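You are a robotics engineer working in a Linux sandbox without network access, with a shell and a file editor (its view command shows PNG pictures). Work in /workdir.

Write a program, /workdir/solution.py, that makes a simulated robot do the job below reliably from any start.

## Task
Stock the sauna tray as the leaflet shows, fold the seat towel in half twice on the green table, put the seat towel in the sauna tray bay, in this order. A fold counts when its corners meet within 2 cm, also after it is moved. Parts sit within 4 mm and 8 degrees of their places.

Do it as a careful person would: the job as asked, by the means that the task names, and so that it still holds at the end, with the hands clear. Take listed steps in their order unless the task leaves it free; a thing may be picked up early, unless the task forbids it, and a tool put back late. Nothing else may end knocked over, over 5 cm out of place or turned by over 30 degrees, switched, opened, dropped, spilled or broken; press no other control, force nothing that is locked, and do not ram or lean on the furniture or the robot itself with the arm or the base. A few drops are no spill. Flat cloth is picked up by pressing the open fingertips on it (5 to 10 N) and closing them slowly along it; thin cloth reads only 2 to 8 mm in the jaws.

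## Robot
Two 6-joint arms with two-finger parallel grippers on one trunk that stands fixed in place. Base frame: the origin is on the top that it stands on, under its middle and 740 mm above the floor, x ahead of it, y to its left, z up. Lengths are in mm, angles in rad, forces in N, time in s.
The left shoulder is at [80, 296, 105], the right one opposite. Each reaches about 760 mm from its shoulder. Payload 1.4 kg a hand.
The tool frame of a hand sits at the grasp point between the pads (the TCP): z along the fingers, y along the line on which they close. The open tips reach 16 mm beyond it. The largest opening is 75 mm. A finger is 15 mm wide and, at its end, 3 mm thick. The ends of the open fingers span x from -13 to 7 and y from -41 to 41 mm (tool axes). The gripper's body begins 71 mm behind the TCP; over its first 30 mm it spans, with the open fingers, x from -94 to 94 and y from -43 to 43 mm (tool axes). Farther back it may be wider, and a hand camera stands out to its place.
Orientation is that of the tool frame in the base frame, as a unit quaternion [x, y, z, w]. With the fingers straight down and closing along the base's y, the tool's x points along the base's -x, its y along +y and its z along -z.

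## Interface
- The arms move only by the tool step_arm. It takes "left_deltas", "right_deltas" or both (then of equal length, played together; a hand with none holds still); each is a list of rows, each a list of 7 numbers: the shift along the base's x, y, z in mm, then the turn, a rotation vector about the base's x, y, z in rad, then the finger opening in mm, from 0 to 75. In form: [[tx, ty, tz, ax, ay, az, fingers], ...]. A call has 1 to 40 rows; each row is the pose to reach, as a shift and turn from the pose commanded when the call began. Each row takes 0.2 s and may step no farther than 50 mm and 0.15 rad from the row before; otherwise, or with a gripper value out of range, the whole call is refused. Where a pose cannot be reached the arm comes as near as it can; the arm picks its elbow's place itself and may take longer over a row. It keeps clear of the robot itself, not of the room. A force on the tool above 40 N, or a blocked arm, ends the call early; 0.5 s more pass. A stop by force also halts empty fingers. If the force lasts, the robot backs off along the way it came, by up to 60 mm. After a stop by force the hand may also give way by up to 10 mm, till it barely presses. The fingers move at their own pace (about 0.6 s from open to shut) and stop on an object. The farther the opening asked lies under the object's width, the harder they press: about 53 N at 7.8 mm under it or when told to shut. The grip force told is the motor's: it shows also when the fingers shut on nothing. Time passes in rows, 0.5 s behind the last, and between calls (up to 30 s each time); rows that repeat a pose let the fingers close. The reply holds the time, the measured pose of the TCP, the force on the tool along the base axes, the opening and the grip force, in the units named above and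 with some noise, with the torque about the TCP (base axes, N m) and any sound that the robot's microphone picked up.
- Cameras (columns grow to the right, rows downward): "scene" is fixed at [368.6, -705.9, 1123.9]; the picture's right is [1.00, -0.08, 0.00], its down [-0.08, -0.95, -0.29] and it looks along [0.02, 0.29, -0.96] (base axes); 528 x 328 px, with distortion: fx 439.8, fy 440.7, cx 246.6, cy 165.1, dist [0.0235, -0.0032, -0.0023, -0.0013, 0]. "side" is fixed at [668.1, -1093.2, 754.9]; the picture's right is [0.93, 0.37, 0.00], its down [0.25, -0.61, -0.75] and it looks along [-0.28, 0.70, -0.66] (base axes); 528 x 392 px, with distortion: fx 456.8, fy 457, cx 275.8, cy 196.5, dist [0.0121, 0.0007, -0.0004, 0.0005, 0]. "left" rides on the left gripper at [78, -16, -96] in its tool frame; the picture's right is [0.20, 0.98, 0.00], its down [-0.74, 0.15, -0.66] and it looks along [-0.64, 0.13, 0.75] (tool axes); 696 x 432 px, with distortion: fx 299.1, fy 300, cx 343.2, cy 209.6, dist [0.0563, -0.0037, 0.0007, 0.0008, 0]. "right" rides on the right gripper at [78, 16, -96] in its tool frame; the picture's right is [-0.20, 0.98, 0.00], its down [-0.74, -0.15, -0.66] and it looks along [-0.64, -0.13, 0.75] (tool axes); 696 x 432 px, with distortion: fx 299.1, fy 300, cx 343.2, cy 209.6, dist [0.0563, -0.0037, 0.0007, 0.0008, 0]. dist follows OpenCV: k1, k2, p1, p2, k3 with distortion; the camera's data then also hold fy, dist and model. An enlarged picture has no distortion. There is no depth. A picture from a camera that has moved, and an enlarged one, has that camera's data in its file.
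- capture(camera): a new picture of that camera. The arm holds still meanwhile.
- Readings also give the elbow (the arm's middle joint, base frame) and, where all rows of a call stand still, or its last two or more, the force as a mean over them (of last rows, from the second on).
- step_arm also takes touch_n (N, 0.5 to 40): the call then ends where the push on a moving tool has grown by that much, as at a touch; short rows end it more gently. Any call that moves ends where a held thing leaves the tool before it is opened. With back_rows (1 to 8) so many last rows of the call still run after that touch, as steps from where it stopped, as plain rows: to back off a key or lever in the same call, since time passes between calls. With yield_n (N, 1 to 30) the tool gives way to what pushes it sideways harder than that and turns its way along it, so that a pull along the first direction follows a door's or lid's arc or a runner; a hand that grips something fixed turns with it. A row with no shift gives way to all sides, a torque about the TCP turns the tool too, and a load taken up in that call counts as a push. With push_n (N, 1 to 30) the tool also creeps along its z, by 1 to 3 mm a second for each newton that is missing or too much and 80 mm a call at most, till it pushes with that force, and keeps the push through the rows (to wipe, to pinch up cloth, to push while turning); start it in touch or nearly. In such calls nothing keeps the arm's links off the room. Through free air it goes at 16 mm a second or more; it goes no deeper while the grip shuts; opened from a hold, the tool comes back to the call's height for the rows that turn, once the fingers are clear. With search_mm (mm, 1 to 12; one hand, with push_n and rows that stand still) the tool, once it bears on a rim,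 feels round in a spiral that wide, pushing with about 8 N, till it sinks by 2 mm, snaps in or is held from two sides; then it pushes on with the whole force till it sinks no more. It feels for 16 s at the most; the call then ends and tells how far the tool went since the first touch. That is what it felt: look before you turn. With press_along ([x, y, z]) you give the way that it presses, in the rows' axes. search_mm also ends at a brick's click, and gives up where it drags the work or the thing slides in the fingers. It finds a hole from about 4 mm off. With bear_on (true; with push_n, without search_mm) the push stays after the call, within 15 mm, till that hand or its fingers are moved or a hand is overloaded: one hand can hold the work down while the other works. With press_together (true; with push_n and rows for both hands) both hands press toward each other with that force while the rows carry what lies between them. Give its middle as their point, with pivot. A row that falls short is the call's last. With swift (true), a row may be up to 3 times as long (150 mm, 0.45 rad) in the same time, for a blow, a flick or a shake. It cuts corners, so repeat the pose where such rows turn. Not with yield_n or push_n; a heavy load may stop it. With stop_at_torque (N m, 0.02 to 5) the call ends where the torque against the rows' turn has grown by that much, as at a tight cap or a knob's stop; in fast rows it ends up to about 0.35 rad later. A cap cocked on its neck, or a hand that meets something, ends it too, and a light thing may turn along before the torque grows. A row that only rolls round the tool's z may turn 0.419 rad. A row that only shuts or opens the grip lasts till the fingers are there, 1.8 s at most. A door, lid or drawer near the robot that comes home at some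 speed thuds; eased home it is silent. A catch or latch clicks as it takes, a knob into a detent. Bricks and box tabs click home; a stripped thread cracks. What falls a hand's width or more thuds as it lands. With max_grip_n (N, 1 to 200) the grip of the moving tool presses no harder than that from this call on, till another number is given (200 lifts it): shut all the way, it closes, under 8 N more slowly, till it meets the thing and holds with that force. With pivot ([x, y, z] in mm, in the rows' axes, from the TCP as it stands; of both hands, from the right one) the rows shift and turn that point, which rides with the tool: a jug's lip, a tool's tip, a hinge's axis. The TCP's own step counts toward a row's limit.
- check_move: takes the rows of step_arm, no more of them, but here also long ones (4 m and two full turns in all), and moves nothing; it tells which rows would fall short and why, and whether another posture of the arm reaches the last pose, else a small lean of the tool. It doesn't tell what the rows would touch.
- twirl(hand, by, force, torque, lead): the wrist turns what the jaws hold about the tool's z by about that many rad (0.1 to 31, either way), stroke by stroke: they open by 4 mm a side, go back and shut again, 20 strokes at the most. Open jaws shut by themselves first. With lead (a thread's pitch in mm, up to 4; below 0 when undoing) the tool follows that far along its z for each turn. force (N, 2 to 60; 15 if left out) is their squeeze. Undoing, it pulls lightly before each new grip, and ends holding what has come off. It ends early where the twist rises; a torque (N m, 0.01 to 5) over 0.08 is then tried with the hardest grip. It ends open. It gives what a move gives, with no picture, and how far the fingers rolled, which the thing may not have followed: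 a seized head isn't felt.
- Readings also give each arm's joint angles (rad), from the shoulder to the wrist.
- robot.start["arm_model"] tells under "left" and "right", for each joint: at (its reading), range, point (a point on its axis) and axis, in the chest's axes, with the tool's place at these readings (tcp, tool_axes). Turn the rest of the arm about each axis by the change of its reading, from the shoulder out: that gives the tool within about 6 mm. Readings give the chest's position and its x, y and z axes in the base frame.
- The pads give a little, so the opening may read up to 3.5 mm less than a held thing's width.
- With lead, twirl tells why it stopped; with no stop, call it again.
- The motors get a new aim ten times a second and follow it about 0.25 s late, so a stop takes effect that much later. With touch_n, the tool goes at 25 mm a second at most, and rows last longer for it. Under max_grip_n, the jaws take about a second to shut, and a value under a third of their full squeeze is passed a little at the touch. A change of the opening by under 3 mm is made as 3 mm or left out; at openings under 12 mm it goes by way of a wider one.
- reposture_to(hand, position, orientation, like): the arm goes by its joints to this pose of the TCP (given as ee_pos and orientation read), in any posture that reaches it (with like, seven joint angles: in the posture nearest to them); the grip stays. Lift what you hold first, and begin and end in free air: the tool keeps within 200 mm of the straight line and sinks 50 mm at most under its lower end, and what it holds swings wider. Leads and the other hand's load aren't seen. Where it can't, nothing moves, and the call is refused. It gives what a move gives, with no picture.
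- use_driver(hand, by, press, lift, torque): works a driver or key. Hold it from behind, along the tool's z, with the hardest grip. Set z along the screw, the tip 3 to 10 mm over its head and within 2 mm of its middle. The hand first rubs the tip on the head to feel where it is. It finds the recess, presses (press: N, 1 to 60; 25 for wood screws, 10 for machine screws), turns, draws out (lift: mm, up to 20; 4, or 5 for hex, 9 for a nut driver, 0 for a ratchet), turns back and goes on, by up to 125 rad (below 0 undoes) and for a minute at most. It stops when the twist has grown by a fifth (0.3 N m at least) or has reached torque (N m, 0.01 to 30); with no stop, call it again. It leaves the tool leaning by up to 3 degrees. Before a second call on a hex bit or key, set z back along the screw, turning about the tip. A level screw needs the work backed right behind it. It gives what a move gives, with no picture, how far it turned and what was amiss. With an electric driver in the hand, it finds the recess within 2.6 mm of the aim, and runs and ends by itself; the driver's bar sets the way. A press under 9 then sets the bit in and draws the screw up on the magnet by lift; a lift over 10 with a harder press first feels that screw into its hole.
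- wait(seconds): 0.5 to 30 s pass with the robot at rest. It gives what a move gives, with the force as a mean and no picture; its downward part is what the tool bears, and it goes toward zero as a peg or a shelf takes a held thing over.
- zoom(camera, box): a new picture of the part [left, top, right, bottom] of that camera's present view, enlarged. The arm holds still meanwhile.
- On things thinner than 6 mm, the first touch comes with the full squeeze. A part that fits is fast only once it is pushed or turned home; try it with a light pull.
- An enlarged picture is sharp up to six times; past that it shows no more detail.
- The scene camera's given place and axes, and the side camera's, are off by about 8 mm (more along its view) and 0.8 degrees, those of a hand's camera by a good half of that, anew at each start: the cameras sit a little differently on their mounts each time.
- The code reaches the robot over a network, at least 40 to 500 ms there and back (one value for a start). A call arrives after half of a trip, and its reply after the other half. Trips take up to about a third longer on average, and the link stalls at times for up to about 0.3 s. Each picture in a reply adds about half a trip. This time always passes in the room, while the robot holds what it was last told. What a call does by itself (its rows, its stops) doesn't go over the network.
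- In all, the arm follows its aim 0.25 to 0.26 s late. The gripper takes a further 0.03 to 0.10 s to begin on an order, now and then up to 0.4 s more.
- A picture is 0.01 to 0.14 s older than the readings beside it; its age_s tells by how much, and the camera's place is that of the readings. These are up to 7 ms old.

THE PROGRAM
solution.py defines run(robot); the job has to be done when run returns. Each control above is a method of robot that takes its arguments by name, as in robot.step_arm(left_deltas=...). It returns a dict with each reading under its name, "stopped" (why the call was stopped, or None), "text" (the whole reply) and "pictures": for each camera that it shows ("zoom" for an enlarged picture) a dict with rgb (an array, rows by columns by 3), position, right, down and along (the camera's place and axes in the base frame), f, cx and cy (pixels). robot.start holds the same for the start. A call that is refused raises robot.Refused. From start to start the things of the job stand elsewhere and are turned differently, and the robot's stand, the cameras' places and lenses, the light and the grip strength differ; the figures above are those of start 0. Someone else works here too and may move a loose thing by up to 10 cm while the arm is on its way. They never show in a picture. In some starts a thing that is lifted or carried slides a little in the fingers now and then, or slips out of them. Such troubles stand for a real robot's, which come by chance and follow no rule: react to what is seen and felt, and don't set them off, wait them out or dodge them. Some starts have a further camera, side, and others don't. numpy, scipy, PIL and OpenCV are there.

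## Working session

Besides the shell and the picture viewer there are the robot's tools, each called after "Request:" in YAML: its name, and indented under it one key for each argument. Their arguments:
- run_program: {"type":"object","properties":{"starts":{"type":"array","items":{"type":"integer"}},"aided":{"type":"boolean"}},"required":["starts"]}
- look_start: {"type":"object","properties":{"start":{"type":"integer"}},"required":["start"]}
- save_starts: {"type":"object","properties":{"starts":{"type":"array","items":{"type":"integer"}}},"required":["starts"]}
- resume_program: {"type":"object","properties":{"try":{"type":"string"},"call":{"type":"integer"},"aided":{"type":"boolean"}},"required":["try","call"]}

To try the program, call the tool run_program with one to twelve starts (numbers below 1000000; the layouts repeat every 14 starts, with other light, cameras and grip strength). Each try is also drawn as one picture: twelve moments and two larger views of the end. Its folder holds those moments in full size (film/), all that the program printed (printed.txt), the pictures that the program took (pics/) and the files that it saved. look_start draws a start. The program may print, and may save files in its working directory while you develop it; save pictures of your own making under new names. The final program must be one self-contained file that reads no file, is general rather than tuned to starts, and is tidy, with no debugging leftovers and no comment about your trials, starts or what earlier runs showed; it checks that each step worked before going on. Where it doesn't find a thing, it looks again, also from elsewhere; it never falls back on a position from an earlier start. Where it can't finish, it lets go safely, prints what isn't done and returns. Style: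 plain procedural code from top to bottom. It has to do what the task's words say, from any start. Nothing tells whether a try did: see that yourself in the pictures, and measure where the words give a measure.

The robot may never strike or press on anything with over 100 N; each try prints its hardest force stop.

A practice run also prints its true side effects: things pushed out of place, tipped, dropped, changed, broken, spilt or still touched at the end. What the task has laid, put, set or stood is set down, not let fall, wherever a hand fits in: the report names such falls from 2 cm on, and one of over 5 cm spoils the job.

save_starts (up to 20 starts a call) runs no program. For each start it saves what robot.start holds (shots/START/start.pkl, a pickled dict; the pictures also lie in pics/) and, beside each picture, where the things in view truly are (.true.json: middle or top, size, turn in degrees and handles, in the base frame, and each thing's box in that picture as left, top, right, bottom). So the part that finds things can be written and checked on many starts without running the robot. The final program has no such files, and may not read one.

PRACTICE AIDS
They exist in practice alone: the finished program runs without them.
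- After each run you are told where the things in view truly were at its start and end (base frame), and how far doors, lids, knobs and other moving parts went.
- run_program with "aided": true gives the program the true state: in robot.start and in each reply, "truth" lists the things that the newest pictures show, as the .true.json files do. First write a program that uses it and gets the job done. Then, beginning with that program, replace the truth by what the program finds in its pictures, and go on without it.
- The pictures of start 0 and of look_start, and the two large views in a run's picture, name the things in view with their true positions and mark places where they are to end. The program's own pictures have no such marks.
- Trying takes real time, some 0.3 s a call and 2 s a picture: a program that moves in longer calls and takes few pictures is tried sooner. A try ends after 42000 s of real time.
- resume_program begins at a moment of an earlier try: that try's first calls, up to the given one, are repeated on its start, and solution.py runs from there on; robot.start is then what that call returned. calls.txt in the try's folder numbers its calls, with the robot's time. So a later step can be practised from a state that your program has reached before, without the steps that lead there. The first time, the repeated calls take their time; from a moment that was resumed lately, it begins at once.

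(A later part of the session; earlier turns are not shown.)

View /workdir/tmp/m.png

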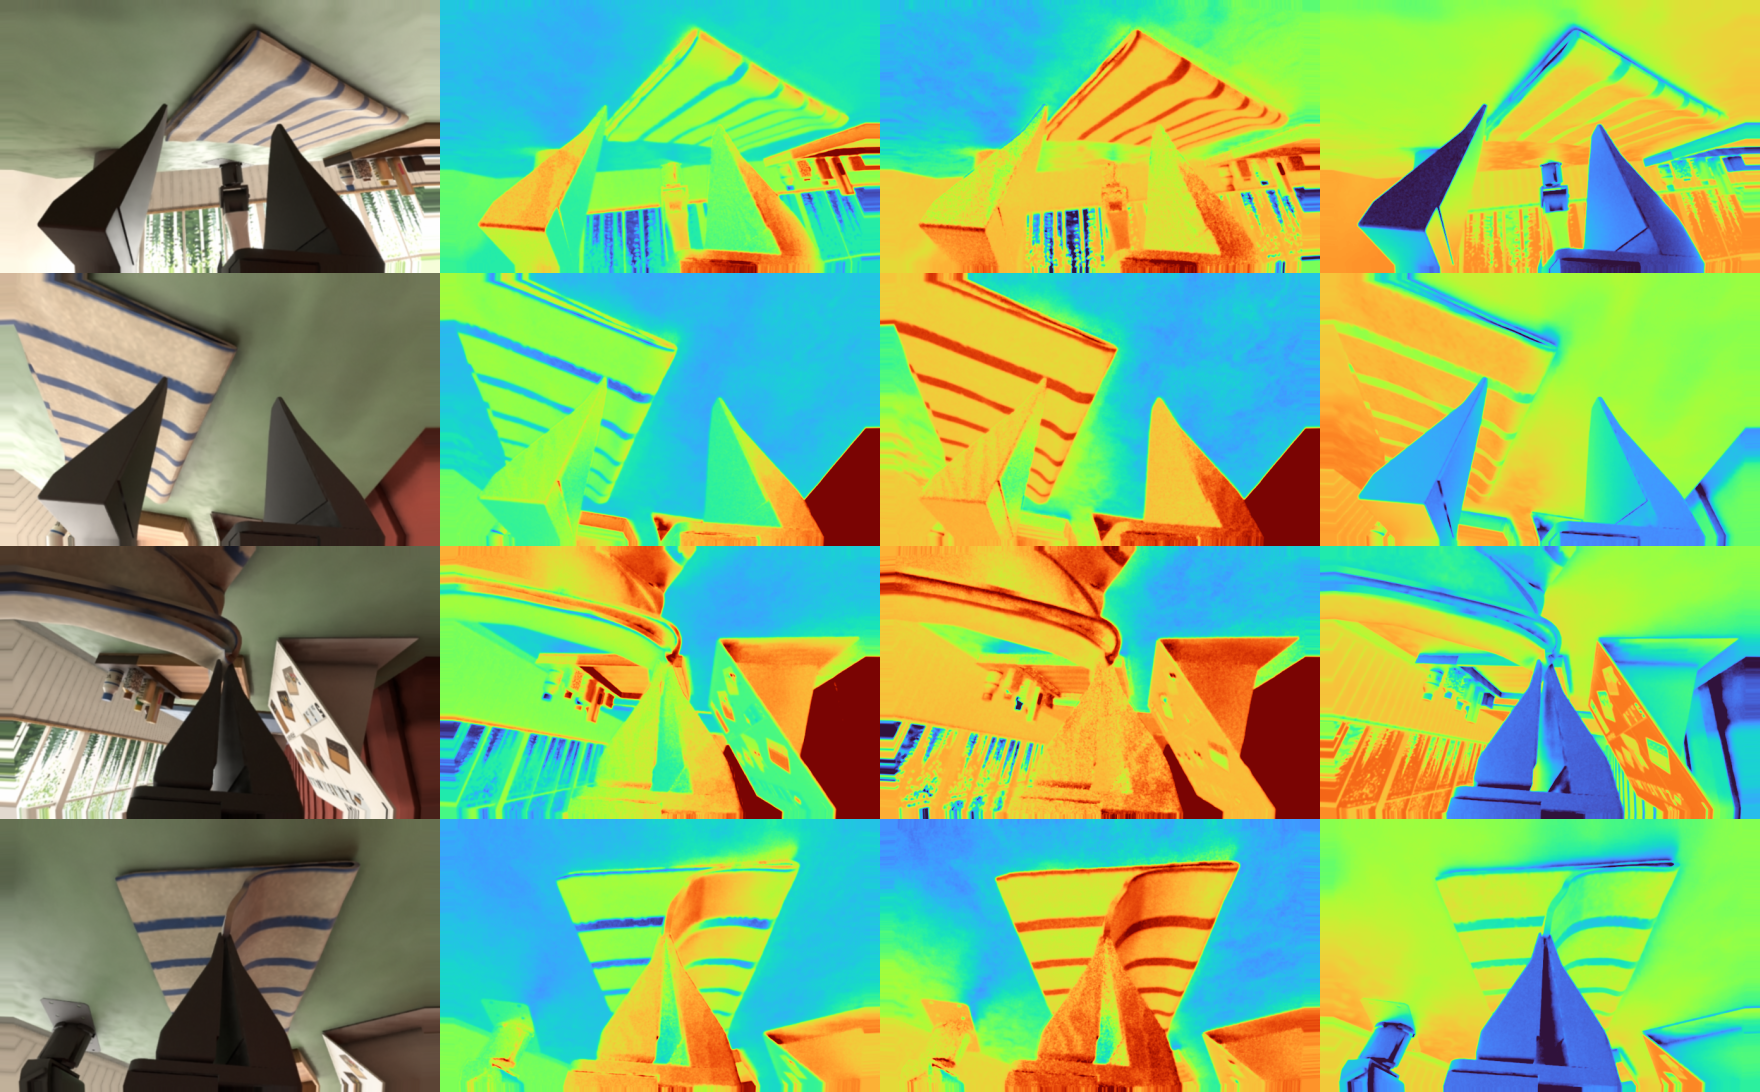

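```bash
cd /workdir && wc -l dev/src/*.py && cat dev/src/90_cloth.py
```

```text
   125 dev/src/10_geometry.py
    28 dev/src/15_body.py
   137 dev/src/20_things.py
   209 dev/src/30_vision.py
   152 dev/src/40_arms.py
   148 dev/src/50_planning.py
   348 dev/src/60_survey.py
   171 dev/src/70_grasps.py
   352 dev/src/80_stocking.py
   300 dev/src/90_cloth.py
    63 dev/src/95_folding.py
    18 dev/src/99_run.py
  2051 total


# ---------------------------------------------------------------- seeing the towel

TOWEL_SIDES, TOWEL_THICKNESS = np.array([335.0, 390.0]), 5.0


def towel_outline(job, hand, layers=1):
    """The towel's outline, anticlockwise, in the hand camera's view: rows 2 mm apart of x, y, z and if it is a true edge."""
    view = look(job, hand)
    note_room(job, view)
    view.scale = view.lens[0, 0] / view.pose[2, 3]
    mask, table = towel_mask(job, view)
    pixels = max(cv2.findContours(mask, cv2.RETR_EXTERNAL, cv2.CHAIN_APPROX_NONE)[0], key=len)[:, 0]
    true_edge = cv2.dilate(table, np.ones((7, 7)))[pixels[:, 1], pixels[:, 0]] * (pixels.min(1) > 2) * (pixels < view.size - 3).all(1)
    rows = np.c_[unproject(view, cv2.blur(np.float32(pixels), (1, 5)), 0), true_edge]
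    rows = rows[::1 if cv2.contourArea(np.float32(rows[:, :2]), True) > 0 else -1]
    to_camera = view.pose[:3, 3] - rows[:, :3]
    hindmost = np.cross(np.roll(rows, -4, 0)[:, :3] - np.roll(rows, 4, 0)[:, :3], to_camera)[:, 2:] > 0
    rows[:, :2] += to_camera[:, :2] / to_camera[:, 2:] * np.where(hindmost, layers + 0.3, 0.3) * TOWEL_THICKNESS
    along = np.r_[0, np.cumsum(np.minimum(norm(np.diff(rows[:, :2], axis=0), axis=1), 20))]
    rows[:, 2] = layers * TOWEL_THICKNESS
    return np.stack([np.interp(np.arange(0, along[-1], 2), along, column) for column in rows.T], 1)


def corner_at(edge, index):
    """The corner near a point of the outline: its place, its two edges' directions, and how far each runs straight."""
    lines, runs = [], []
    for way in (-1, 1):
        rows = edge[(index + way * np.arange(6, 110)) % len(edge)]
        dx, dy, x, y = cv2.fitLine(np.float32(rows[:20, :2]), cv2.DIST_HUBER, 0, 0.01, 0.01)[:, 0]
        start, direction = np.array([x, y, rows[0, 2]]), np.array([dx, dy, 0]) * np.sign((rows[19] - rows[0])[:2] @ [dx, dy])
        off = norm(np.cross(rows[:, :3] - start, direction), axis=1)
        lines.append((start, direction))
        runs.append(12 + 2 * np.cumprod((off < 3 + 0.2 * np.arange(len(rows))) & (rows[:, 3] > 0.5)).sum())
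    (a, along_a), (b, along_b) = lines
    point = a + along_a * np.linalg.lstsq(np.c_[along_a, -along_b], b - a, rcond=None)[0][0]
    inward = unit(np.cross([0, 0, 1], edge[(index + 14) % len(edge), :3] - edge[index - 14, :3]))
    square = abs(along_a @ along_b) < 0.35 and norm(point - edge[index, :3]) < 12 and min(runs) > 35
    return SimpleNamespace(point=point if square else edge[index, :3], square=square, runs=np.array(runs), layers=round(point[2] / TOWEL_THICKNESS),
                           edges=np.array([along_a, along_b]), inward=unit(along_a + along_b) if square else inward)


def farthest(edge, direction):
    """The corner that sticks out most in a direction."""
    return corner_at(edge, np.where(edge[:, 3] > 0.5, edge[:, :3] @ direction, -np.inf).argmax())


# ---------------------------------------------------------------- handling cloth

TIP_LENGTH, PINCH_OPENING, PINCH_FORCE = 16.0, 54.0, 7
RADIAL = np.nan


def within_reach(job, hand, poses, leans=np.arange(0, 1.8, 0.02)):
    """Joint readings for the poses, each tipped outward as far as it takes to reach it."""
    places = poses[..., None, :3, 3]
    outward = shift(*np.moveaxis(places, -1, 0)) @ turn(2, heading(places - arm_foot(hand)))
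    q = joints_for(job, hand, outward @ turn(1, -leans) @ inv(outward) @ poses[..., None, :, :])
    first = np.minimum(joint_room(q, 4), 0.08).argmax(-1)
    return np.take_along_axis(q, first[..., None, None], -2)[..., 0, :]


def stop_pose(hand, frame, stop):
    """The upright tool pose for a stop: a point in the frame and the hand's heading there, or RADIAL."""
    point = apply(frame, np.array([stop[:3]], float))[..., 0, :]
    return tool_at(point, heading(point - arm_foot(hand)) if np.isnan(stop[3]) else heading(frame[..., :3, 0]) + stop[3], 0)


def mirrored(hand, stops):
    """Stops that are given for the left hand, for either hand."""
    return np.array(stops, float) * [1, -SIDE[hand], 1, -SIDE[hand]]


def overlook(job, hand, points):
    """Take a hand's camera to where it sees as many of the points as it can, from as steeply above as it can."""
    postures = viewpoints(job, hand, points.mean(0), 220, 480, True)
    cameras = true_links(job, hand, postures)[3] @ mount(job, hand)
    x, y, z = np.moveaxis(apply(inv(cameras), points), -1, 0)
    free = np.minimum.reduce([1.05 * z - abs(x), y + 0.66 * z, 0.8 * np.maximum(abs(x) - 0.3 * z, 0) - 0.1 * z - y])
    slope = unit(cameras[:, None, :3, 3] - points)[..., 2]
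    score = np.minimum(free / 50, 0.5).mean(1) + slope.mean(1) - 0.04 * abs(postures - joints_now(job, hand)).sum(1)
    travel(job, hand, postures[(score + job.rng.uniform(0, 0.04, len(score))).argmax()])


def prepare_desk(job):
    """Look round the table in front of the robot, learn the left arm's errors, and choose where to work."""
    overlook(job, "right", places_round((300, 120), 150, 150))
    note_room(job, look(job, "right"))
    calibrate_left(job, np.array([330, -150, 0]))
    job.wall_foot = job.wall_foot[::4]
    overlook(job, "left", places_round((300, 120), 150, 150))
    note_room(job, look(job, "left"))
    job.heap, job.towel = inv(job.towel.inverse)[:3, 3] * [1, 1, 0], None
    find_desk(job)


def find_desk(job):
    """The frame on the table in which the hands have the most room for the towel; x points away from the robot."""
    stops = [(15, 155, 16, -np.pi / 2), (40, 155, 365, -np.pi / 2), (230, 155, 100, -np.pi / 2), (270, 155, 45, RADIAL), (90, 265, 45, RADIAL)]
    x, y, yaw = grid(np.arange(120, 261, 10), np.arange(-80, 81, 10), np.arange(-0.3, 0.31, 0.1)).T
    frames = shift(x, y, 0) @ turn(2, yaw)
    room = [own_clearance(job, hand, within_reach(job, hand, stop_pose(hand, frames, stop), np.arange(0, 1.5, 0.1)), 50, solids_but(job))[0]
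            for hand in SIDE for stop in mirrored(hand, stops)]
    job.desk = frames[(np.min(room, 0) - 40 * abs(yaw)).argmax()]


def holds_cloth(job, hand):
    return 1.0 < gap(job, hand) < 35 and job.arms[hand].opening == 0


def glide(job, goals, step=22):
    """Move along straight lines through each hand's poses, if there is room."""
    paths, bodies = {}, {hand: np.vstack(body_now(job, hand))[None] for hand in SIDE}
    for hand, poses in goals.items():
        corners = [tool_now(job, hand), *poses]
        paths[hand] = within_reach(job, hand, np.vstack([blend(a, b, 8) for a, b in zip(corners, corners[1:])]))
        room, bodies[hand] = own_clearance(job, hand, paths[hand], gap(job, hand), solids_but(job, "towel"))
        room = np.minimum(room, (bodies[hand][..., 2] - bodies[hand][..., 3]).min(-1))
        if room.min() < min(room[0], 0) - 3:
            raise Trouble(f"no room for the {hand} arm to move the towel")
    if apart(bodies["left"][:, ::2], bodies["right"][:, ::2]).min() < 15:
        raise Trouble("the arms would meet")
    follow(job, paths, step)


def draw(job, goals, step=22):
    """Glide with the cloth in the fingers."""
    glide(job, goals, step)
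    if not all(holds_cloth(job, hand) for hand in goals):
        raise Trouble("the towel slipped out of the fingers")


def sweep(job, ways, frame=None, step=22):
    """Take the cloth through each hand's stops, which are given in the desk's frame or another."""
    frame = job.desk if frame is None else frame
    draw(job, {hand: [stop_pose(hand, frame, stop) for stop in stops] for hand, stops in ways.items()}, step)


def plan_pinch(job, hand, tip, yaws, depth):
    """The roomiest way to pinch the cloth so deep inside a tip of its outline; the first headings are liked best.

    The inner fingertip pins the cloth. The outer one, which is set lower, sweeps the edge against it.
    """
    openings, sway = np.r_[np.linspace(min(depth + 22, 75), 13, 8), 0, 0, 0], 0.07 + 0.07 * tip.layers
    half = np.maximum(openings - 6, 0)[:, None] / 2
    rank, tilt = grid(np.arange(len(yaws)), np.arange(0, 0.61, 0.1)).T
    tips = tool_at((tip.point + depth * tip.inward) * [1, 1, 0], np.take(yaws, rank.astype(int)), tilt)
    side = np.sign(tips[:, :3, 1] @ tip.inward)
    poses = (shift(0, 0, 7 * np.sin(tilt) + half * np.sin(sway)) @ tips @ shift(0, -side * half, 0)
             @ turn(0, -side * sway) @ shift(0, 0, -TIP_LENGTH))
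    q = joints_for(job, hand, shift(0, 0, [[8], [45], [8]]) @ poses[[0, 0, -1]])
    room = clearance(job, hand, q, openings[0], solids_but(job, "towel")).min(0)
    score = np.where(room > 0, np.minimum(room, 12) - 8 * tilt - 0.7 * rank, -np.inf)
    if not np.isfinite(score.max()):
        raise Trouble(f"the {hand} hand has no room to pinch the towel")
    return SimpleNamespace(hand=hand, tip=tip, poses=poses[:, score.argmax()], openings=openings, score=score.max())


def across(direction):
    """Headings at which the fingers close about along a direction, the truest first."""
    return heading(direction) + grid([0, -0.35, 0.35, -0.7, 0.7], [-np.pi / 2, np.pi / 2]).sum(1)


def hover(job, plan):
    if not holds_cloth(job, OTHER[plan.hand]):
        park(job, OTHER[plan.hand])
    travel(job, plan.hand, joints_for(job, plan.hand, shift(0, 0, 45) @ plan.poses[0]), 75)


def pinch(job, plan):
    """Press the open fingertips on the cloth and close them along it. Gives whether they hold it.

    The plan gains the grip: the pose in which the shut fingers stand on the cloth as it lay.
    """
    hand, start, opening = plan.hand, plan.poses[0], plan.openings[0]
    follow(job, {hand: straight(job, hand, shift(0, 0, 32) @ start, shift(0, 0, 14) @ start)}, 10, {hand: opening})
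    settle(job, hand, shift(0, 0, 14) @ start, 1.5, 2)
    press = {"push_n": PINCH_FORCE, "press_along": [0, 0, -1]}
    for rows in (8, 4, 4, 4):
        height = tool_now(job, hand)[2, 3]
        set_fingers(job, hand, [opening] * rows, **press)
        if height - tool_now(job, hand)[2, 3] < 1.5:
            break
    plan.grip = shift(*(tool_now(job, hand) - start)[:2, 3], 0) @ plan.poses[-1]
    play(job, {hand: reachable(job, hand, plan.poses @ inv(start) @ tool_now(job, hand))}, {hand: plan.openings}, **press)
    if job.reading[hand + "_grasp_force"] < 40:
        for force in (40, 200):
            set_fingers(job, hand, [0] * 3, max_grip_n=force)
    return holds_cloth(job, hand)


def release(job, hand):
    """Lower the cloth to the table, open the fingers and lift them off."""
    tool = tool_now(job, hand)
    if holds_cloth(job, hand) and tool[2, 3] > 36:
        sweep(job, {hand: [(*tool[:2, 3], 32, heading(tool[:3, 1]) - np.pi / 2)]}, np.eye(4), 14)
    set_fingers(job, hand, [20, 35, PINCH_OPENING])
    glide(job, {hand: [shift(0, 0, 75) @ tool_now(job, hand)]}, 15)


# ---------------------------------------------------------------- spreading the towel

def on_desk(job, xs, ys):
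    return apply(job.desk, grid(xs, ys, [0]))


def desk_place(job, hand):
    return (inv(job.desk) @ tool_now(job, hand))[:3, 3]


def survey_towel(job, hand, points, layers=1):
    overlook(job, hand, points)
    return towel_outline(job, hand, layers)


def closer_look(job, hand, tip):
    """The tip as the hand's camera now sees it."""
    edge = towel_outline(job, hand, tip.layers)
    edge[:, 3] *= norm(edge[:, :3] - tip.point, axis=1) < 60
    closer = farthest(edge, -tip.inward)
    return closer if edge[:, 3].any() and (closer.square or not tip.square) else tip


def take_tip(job, hand, tip, yaws=None):
    """Pinch the towel by a tip of its outline, with all its layers. Gives the plan that worked."""
    yaws = across(tip.inward) if yaws is None else yaws
    for depth in np.array([28, 35, 43]) + 3 * tip.layers:
        hover(job, plan_pinch(job, hand, tip, yaws, depth))
        tip = closer_look(job, hand, tip)
        plan = plan_pinch(job, hand, tip, yaws, depth)
        if pinch(job, plan) and gap(job, hand) > 2 * tip.layers - 1:
            return plan
        release(job, hand)
    raise Trouble("the fingers missed the towel")


def take_heap(job):
    """Pinch the lying towel by its best tip. Gives the hand that holds it."""
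    park(job, "left")
    edge = survey_towel(job, "right", places_round(job.heap, 110, 110))
    tips = [farthest(edge, direction) for direction in rings([(1, 0)], 12)]
    for tip in sorted(tips, key=lambda tip: tip.edges[0] @ -tip.edges[1] - tip.square - 0.02 * min(*tip.runs, 40)):
        for hand in sorted(SIDE, key=lambda hand: norm(tip.point - arm_foot(hand))):
            try:
                pinch_pose(job, hand, tip.point + 24 * tip.inward, tip.inward, 0.8)
            except Trouble:
                continue
            park(job, OTHER[hand])
            take_tip(job, hand, tip)
            return hand
    raise Trouble("the towel lies out of reach")


def trail(job, hand):
    """Let the towel hang from one hand, then draw it along so that its lowest tip trails on the table."""
    here = desk_place(job, hand)
    sweep(job, {hand: [(*here[:2], 60, RADIAL)]})
    park(job, OTHER[hand])
    top, *way = mirrored(hand, [(120, -180, 490, RADIAL), (115, -20, 370, RADIAL), (105, 150, 300, RADIAL), (90, 280, 270, RADIAL),
                                (90, 300, 180, RADIAL), (90, 320, 50, RADIAL)])
    sweep(job, {hand: [(*(here[:2] + top[:2]) / 2, 380, RADIAL), top]}, step=30)
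    sweep(job, {hand: way})


def take_flank(job, hand):
    """Pinch the trailing towel at its side, well off the line from the other hand to its tip."""
    held = tool_now(job, OTHER[hand])[:3, 3] * [1, 1, 0]
    edge = survey_towel(job, hand, on_desk(job, [20, 110, 200], SIDE[hand] * np.array([-70, 20, 110])))
    tip = farthest(edge, SIDE[OTHER[hand]] * job.desk[:3, 1])
    back = unit(held - tip.point)
    along, aside = (edge[:, :3] - tip.point) @ back, np.cross(back, edge[:, :3] - tip.point)[:, 2]
    edge[:, 3] *= along < 150
    take_tip(job, hand, farthest(edge, np.cross([0, 0, 1], back) * np.sign(aside[(abs(aside) * edge[:, 3]).argmax()])))


def both_hands(stops):
    return {hand: mirrored(hand, stops) for hand in SIDE}


def half_span(job):
    return norm(desk_place(job, "left") - desk_place(job, "right")) / 2


def stretch(job, height):
    """Lift the towel with both hands and part them till the cloth holds them back. Gives half their distance."""
    sweep(job, {hand: [(*desk_place(job, hand)[:2], max(desk_place(job, hand)[2], 70), RADIAL)] for hand in SIDE})
    sweep(job, both_hands([(60, min(half_span(job), 125), height, -np.pi / 3)]), step=30)
    lags = []
    while half_span(job) < 250 and (len(lags) < 2 or lags[-1] < 7):
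        wanted = half_span(job) + 14
        sweep(job, both_hands([(60, wanted, height, -np.pi / 3)]), step=8)
        lags.append(wanted - half_span(job))
    sweep(job, both_hands([(40, half_span(job) - sum(lags[-2:]) - 6, height, -np.pi / 3)]))
    return half_span(job)


def lay_out(job, half):
    """Draw the stretched towel away from the robot so that its lower part lies on the table."""
    sweep(job, both_hands([(x, half, z, -np.pi / 3) for x, z in [(40, 345), (170, 290), (250, 200), (280, 100)]]))
```

```bash
cd /workdir && cat dev/src/95_folding.py dev/src/99_run.py dev/hooks.py dev/xlib.py dev/x3.py
```

```text
# ---------------------------------------------------------------- folding the towel

def edge_frame(tips):
    """The frame on the table midway between the left and right hand's tips; x is square to the edge, ahead of the hands."""
    left, right = tips["left"].point, tips["right"].point
    return shift(*(left + right)[:2] / 2, 0) @ turn(2, heading(left - right) - np.pi / 2)


def corner_towards(job, edge, x, y):
    return farthest(edge, job.desk[:3, :3] @ unit(np.array([x, y, 0])))


def let_down(job, inwards):
    """Open the fingers with the inner ones at rest, so that the corners fall outward, and lift the hands off."""
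    openings = np.linspace(14, 44, 4)
    tools = {hand: tool_now(job, hand) for hand in inwards}
    poses = {hand: tools[hand] @ shift(0, -np.sign(inward @ tools[hand][:3, 1]) * (openings - 4) / 2, 0) for hand, inward in inwards.items()}
    play(job, {hand: within_reach(job, hand, path) for hand, path in poses.items()}, dict.fromkeys(inwards, openings))
    glide(job, {hand: [shift(0, 0, 70) @ path[-1]] for hand, path in poses.items()}, 14)


def move_edge(job, grips, frames, step=22):
    draw(job, {hand: frames @ grip for hand, grip in grips.items()}, step)


def sight_corners(job, frame, corners, layers):
    """Better the corners that lie behind the frame's origin by what each hand's own camera sees."""
    for hand in SIDE:
        corner = farthest(towel_outline(job, hand, layers), frame[:3, :3] @ unit(np.array([-1, -SIDE[hand], 0])))
        if corner.square:
            corners[hand] = corner


def fold(job, corners, length, yaws, start):
    """Hang the towel by two corners, lay its lower half from the start's origin along its x, and bring the corners back over it."""
    layers = corners["left"].layers
    plans = {hand: take_tip(job, hand, corners[hand], yaws[hand]) for hand in SIDE}
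    picked = edge_frame({hand: plan.tip for hand, plan in plans.items()})
    grips = {hand: shift(0, -2 * SIDE[hand], 0) @ inv(picked) @ plan.grip for hand, plan in plans.items()}
    move_edge(job, grips, np.array([picked @ shift(20, 0, 90), picked @ shift(40, 0, 220), start @ shift(-45, 0, length + 12)]))
    move_edge(job, grips, start @ shift([-5, length / 2 - 10], 0, [length - 31, length / 2 - 31]), 16)
    lower = {}
    sight_corners(job, start, lower, layers)
    move_edge(job, grips, start @ shift([45], 0, [70]), 16)
    sight_corners(job, start, lower, layers)
    if len(lower) < 2:
        raise Trouble("the towel's lower corners do not lie flat")
    frame, rest = edge_frame(lower), 2 * layers * TOWEL_THICKNESS + 1
    move_edge(job, grips, frame @ shift([30, 0], 0, [rest + 30, rest + 13]), 10)
    move_edge(job, grips, frame @ shift([0], 0, [rest]), 5)
    let_down(job, {hand: frame[:3, :3] @ [1, SIDE[hand], 0] for hand in SIDE})


def second_fold(job):
    """Fold the strip that the first fold has left, taking it by its left end."""
    edge = survey_towel(job, "right", on_desk(job, [40, 260], [-180, 180]), 2)
    corners = {"left": corner_towards(job, edge, 1, 1), "right": corner_towards(job, edge, -1, 1)}
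    length = norm(corners["right"].point - corner_towards(job, edge, -1, -1).point)
    ahead = heading(edge_frame(corners)[:3, 0])
    yaws = {"left": ahead + np.array([0.1, 0, 0.25]), "right": ahead + np.pi - np.array([0.1, 0, 0.25])}
    fold(job, corners, TOWEL_SIDES[abs(TOWEL_SIDES - length).argmin()], yaws, job.desk @ shift(150, 150, 0) @ turn(2, -np.pi / 2))


# ---------------------------------------------------------------- the job

def prepare(job):
    """Clear the scene camera's view, find everything, and learn the right arm's errors."""
    if tool_now(job, "right")[1, 3] > -450:
        rise(job, "right")
    follow(job, {"right": np.array([joints_now(job, "right"), PARKED["right"]])})
    survey(job)
    shift_world(job, calibrate(job) @ inv(job.tray))


def run(robot):
    job = begin(robot)
    prepare(job)
    for name in PARTS:
        stock(job, name)


# ================= dev hooks
import pickle as _pk, time as _tm, traceback as _tb, functools as _ft
_NAMES={'pumice stone':'pumice stone','nail brush':'nail brush','soap':'tar soap bar','sand timer':'sauna sand timer','tar bottle':'tar shampoo bottle','birch bottle':'birch scent bottle','honey bottle':'sauna honey bottle','lotion bottle':'lotion bottle'}
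_D=SimpleNamespace(calls=[],events=[],truth={},fresh={},job=None,t=0,lines=[],states={})
def _f(x,n=1): return ' '.join(('%%.%df'%n)%v for v in np.ravel(x))
def _log(*a):
    s='%d t%.0f '%(len(_D.calls),_D.t)+' '.join(map(str,a)); _D.lines.append(s)
class _Robot:
    def __init__(s,robot): s.robot=robot; s.start=robot.start; s.Refused=robot.Refused
    def __getattr__(s,name):
        def call(**kw):
            r=getattr(s.robot,name)(**kw)
            keep={k:v for k,v in r.items() if k!='pictures'}
            keep['pictures']={c:{k:v for k,v in p.items() if k!='rgb'} for c,p in (r.get('pictures') or {}).items()}
            _D.calls.append((name,kw,keep)); _D.t=r.get('t',_D.t)
            if r.get('truth') is not None and r.get('pictures'):
                _D.fresh={t['name']:t for t in r['truth']}; _D.truth.update(_D.fresh)
            if name=='step_arm':
                opts={k:v for k,v in kw.items() if 'deltas' not in k and k!='press_along'}
                for h in SIDE:
                    if h+'_deltas' in kw:
                        _log('  step',h[0],len(kw[h+'_deltas']),'d',_f(kw[h+'_deltas'][-1][:3]),'at',_f(r[h+'_ee_pos'],0),'F',_f(r[h+'_force'],0),'gap',r[h+'_finger_gap'],r[h+'_grasp_force'],opts or '',(r['stopped'] or '')[:90])
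            return r
        return call
def _name(thing): return 'tray' if thing is TRAY else 'leaflet' if thing is LEAFLET else [n for n,p in PARTS.items() if p is thing][0]
def _wrap(name,after=None,before=None):
    f=globals()[name]
    def g(*a,**k):
        if before: before(*a,**k)
        r=f(*a,**k)
        if after: after(r,*a,**k)
        return r
    globals()[name]=g
def _after_look(v,job,camera,points=None): v.call=len(_D.calls); v.camera=camera; _D.events.append(('look',v.call,camera,v.pose.copy(),v.scale,np.packbits(v.hidden)))
def _after_locate(r,view,thing,expected,doubt):
    n=_name(thing); t=_D.fresh.get(_NAMES.get(n,'sauna tray' if n=='tray' else '')); err=''
    if t: err='err '+_f(middle_of(thing,r.pose)-t['centre'])
    d=to_vector(inv(expected)@r.pose)
    _D.events.append(('locate',view.call,n,expected,doubt,r,np.packbits(view.hidden),view.floor))
    _log('  locate',view.call,view.camera,n,'col %.2f share %.2f'%(r.colour,r.share),'moved',_f(d[:3]),'|',_f(np.degrees(d[3:])),err)
_wrap('look',_after_look); _wrap('locate',_after_locate)
_wrap('fit_edges',lambda r,view,thing,*a: setattr(_D,'share',r[2]))
def _after_fit(r,job,hand,s,spread): _log(' fit','share %.2f'%_D.share,hand,r[1],len(s),_f(np.degrees(job.arms[hand].errors[:6])),'|',_f(job.arms[hand].errors[6:12]),'tray',_f(r[0][:2,3]))
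_wrap('fit_arm',_after_fit)
def _after_plan(p,job,name):
    G=p.grasp; _log('PLAN',p.name,'pocket' if p.pocket else 'relay','%.0f t%d h%d w%d'%(p.score,np.degrees(np.arctan2(-G[2,0],-G[2,2])),G[2,3],p.width))
_wrap('plan_step',_after_plan)
def _after_tray(r,job):
    _D.events.append(('tray',len(_D.calls),r)); name=job.load and job.load.name
    if name: _log(' tray',_f((r-job.tray)[:3,3]),'foot',_f((inv(r@shift(*PARTS[name].pocket,30))@load_pose(job))[:3,3]),'tilt',_f(np.degrees(to_vector(inv(r)@load_pose(job))[3:])))
_wrap('see_tray',_after_tray)
def _before_held(job,*a,**k): _D.held=job.load.held.copy()
def _after_held(view,job,*a,**k):
    view=SimpleNamespace(call=len(_D.calls))
    name=job.load.name; pose=load_pose(job); t=_D.fresh.get(_NAMES[name]); d=to_vector(job.load.held@inv(_D.held))
    _D.events.append(('locate',view.call,name,tool_now(job,'right')@_D.held,None,SimpleNamespace(pose=pose)))
    _log('  held',view.call,name,'moved',_f(d[:3]),'|',_f(np.degrees(d[3:])),'err',_f(middle_of(PARTS[name],pose)-t['centre']) if t else '')
_wrap('see_load',_after_held,_before_held)
_D.tip=None
def _before_tip(job,seat,side): _D.tip=job.tray@seat; _D.trace=[]; _D.held0=job.load.held.copy()
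def _after_tip(r,job,seat,side):
    _log('TIP',job.load.name,_f(side[:2]),'depth %.1f'%r,'dz %.1f'%((load_pose(job)-tool_now(job,'right')@_D.held0)[2,3]),'|'.join(_D.trace[-4:])); _D.tip=None
_wrap('tip_in',_after_tip,_before_tip)
def _after_play(r,job,*a,**k):
    if _D.tip is not None and job.load: _D.trace.append(_f((inv(_D.tip)@load_pose(job))[:3,3]*[1,1,-1]+[0,0,25],0)+' F%.0f'%job.reading['right_force'][2]+('*' if r else ''))
_wrap('play',_after_play)
_wrap('seat_merits',lambda r,job,view,name:_log('seated',name,_f(r,2)))
_print=print
def print(*a): _log('SAY',*a); _print(*a)
def _snap(label):
    def f(job,*a,**k):
        _log(label.upper(),*[x for x in a if isinstance(x,str)])
        _D.states[len(_D.calls),label]=_pk.dumps({k:v for k,v in vars(job).items() if k not in('robot','cameras','reading')})
    return f
for _n in ('survey','calibrate','stock','look_over','take','set_down','insert','let_go','find_parts','recover'): _wrap(_n,before=_snap(_n))
_wrap('match_arms',lambda r,job,s:_log('match',r,_f(np.degrees(job.arms['left'].errors[:6])),'|',_f(job.arms['left'].errors[6:12])))
def _towel():
    t=_D.fresh.get('seat towel')
    return 'TRUE '+' | '.join(_f(c,0) for c in t['own_corners'])+' open %s'%t.get('lies_open') if t and 'own_corners' in t else ''
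def _after_outline(edge,job,hand,*a):
    _D.events.append(('outline',len(_D.calls),edge)); _log(' outline',hand,len(edge),_towel())
_wrap('towel_outline',_after_outline)
def _after_corner(c,edge,*a):
    _D.events.append(('corner',len(_D.calls),c)); t=_D.fresh.get('seat towel'); err=''
    if t and 'own_corners' in t:
        d=c.point-np.array(t['own_corners']); i=norm(d,axis=1).argmin(); err='true#%d err %s'%(i,_f(d[i]))
    _log(' corner',_f(c.point[:2],0),'square' if c.square else 'BLUNT','%.0f'%np.degrees(np.arccos(c.edges[0]@c.edges[1])),'runs',c.runs,err)
_wrap('farthest',_after_corner)
def _peek(job,label='',at=(290,-20,0),size=330):
    look(job,'scene',grid([at[0]-size,at[0]+size],[at[1]-size,at[1]+size],[0])); _log('PEEK',label,_towel())
for _n in ('trail','pinch','release','take_tip','find_desk','take_flank','stretch','lay_out','let_down','first_fold','second_fold','fold','carry'):
    if _n in globals(): _wrap(_n,before=_snap(_n))
_wrap('pinch',lambda r,job,p:_log('PINCHED',p.hand,gap(job,p.hand),_f((tool_now(job,p.hand)-p.poses[-1])[:3,3]),'yaw %.0f'%np.degrees(heading(p.poses[-1][:3,1])-np.pi/2),'lean %.0f'%np.degrees(np.arccos(min(1,-p.poses[-1][2,2])))))
_wrap('begin',lambda job,robot: setattr(_D,'job',job))
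def _resume(robot,folder,n):
    rec=_pk.load(open('/workdir/runs/'+folder+'/rec.pkl','rb'))
    key=[k for k in rec['states'] if k[0]<=n][-1]
    job=SimpleNamespace(**_pk.loads(rec['states'][key])); job.robot=robot; _D.job=job
    _D.calls+=[('old',{},{'pictures':{}})]*n; _D.states[n,'resume']=rec['states'][key]
    job.fixtures.update(trunk=solid(np.eye(4),(110,110,110),55),mast=solid(np.eye(4),(60,60,2000),30))
    job.cameras={c:make_view(robot.capture(camera=c)['pictures'][c]) for c in ('scene','left','right')}
    job.reading=robot.wait(seconds=0.5)
    for h in SIDE: job.arms[h].opening=0 if job.reading[h+'_grasp_force']>10 else min(75,job.reading[h+'_finger_gap'])
    return job
_run0=run
def run(robot):
    t0=_tm.process_time()
    try: globals().get("_main",_run0)(_Robot(robot))
    except Exception:
        _log('CRASH',' < '.join(l.strip().replace('File "solution.py", line ','') for l in _tb.format_exc().split('\n')[::-1] if l and (', line' in l or l[0]!=' ') and ' in g' not in l)); _print(_tb.format_exc().strip().split('\n')[-1])
    _log('END cpu %.0f'%(_tm.process_time()-t0),len(_D.job.stocked)); _print(_D.lines[-1])
    open('log.txt','w').write('\n'.join(_D.lines)+'\n')
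    _pk.dump({'start':{k:v for k,v in robot.start.items() if k!='pictures'},'calls':_D.calls,'events':_D.events,'states':_D.states},open('rec.pkl','wb'))


def _zoom(job,hand): look(job,hand,tool_now(job,hand)[:3,3]+grid([-55,55],[-55,55],[-25,10]))
def _grips(job,*a):
    for h in SIDE:
        if holds_cloth(job,h):
            _zoom(job,h); C=np.array(_D.fresh['seat towel']['own_corners']); c=apply(inv(tool_now(job,h)),C); i=np.where(norm(c,axis=1)<60)[0]
            _log('GRIP',h,i,' | '.join(_f(x,0) for x in c[i]),'tcp',_f(tool_now(job,h)[:3,3]),_towel())
_wrap('let_down',before=_grips)
def _side(job,at,size):
    pass
def _report(job,label):
    C=np.array(_D.fresh['seat towel']['own_corners']); c=(C-C.mean(0))@job.desk[:3,:3]; c[:,2]=C[:,2]
    _log('STACK',label,' | '.join(_f(x,0) for x in c[np.argsort(c[:,2])]),'max %.0f'%norm(c[:,None,:2]-c[:,:2],axis=2).max()); _print(_D.lines[-1])
def _main(robot):
    job=_resume(robot,'042_start2',412); job.desk=shift(160,-145,0)@turn(2,0.3)
    second_fold(job)
    park(job,'left')
    edge=survey_towel(job,'right',on_desk(job,[50,250],[-30,160]),4); _report(job,'fold2')
    _peek(job,at=on_desk(job,[150],[70])[0],size=130)
    _snap('end')(job)
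_wrap('move_edge',lambda r,job,*a,**k:_peek(job,at=(280,-100,0),size=230))
```

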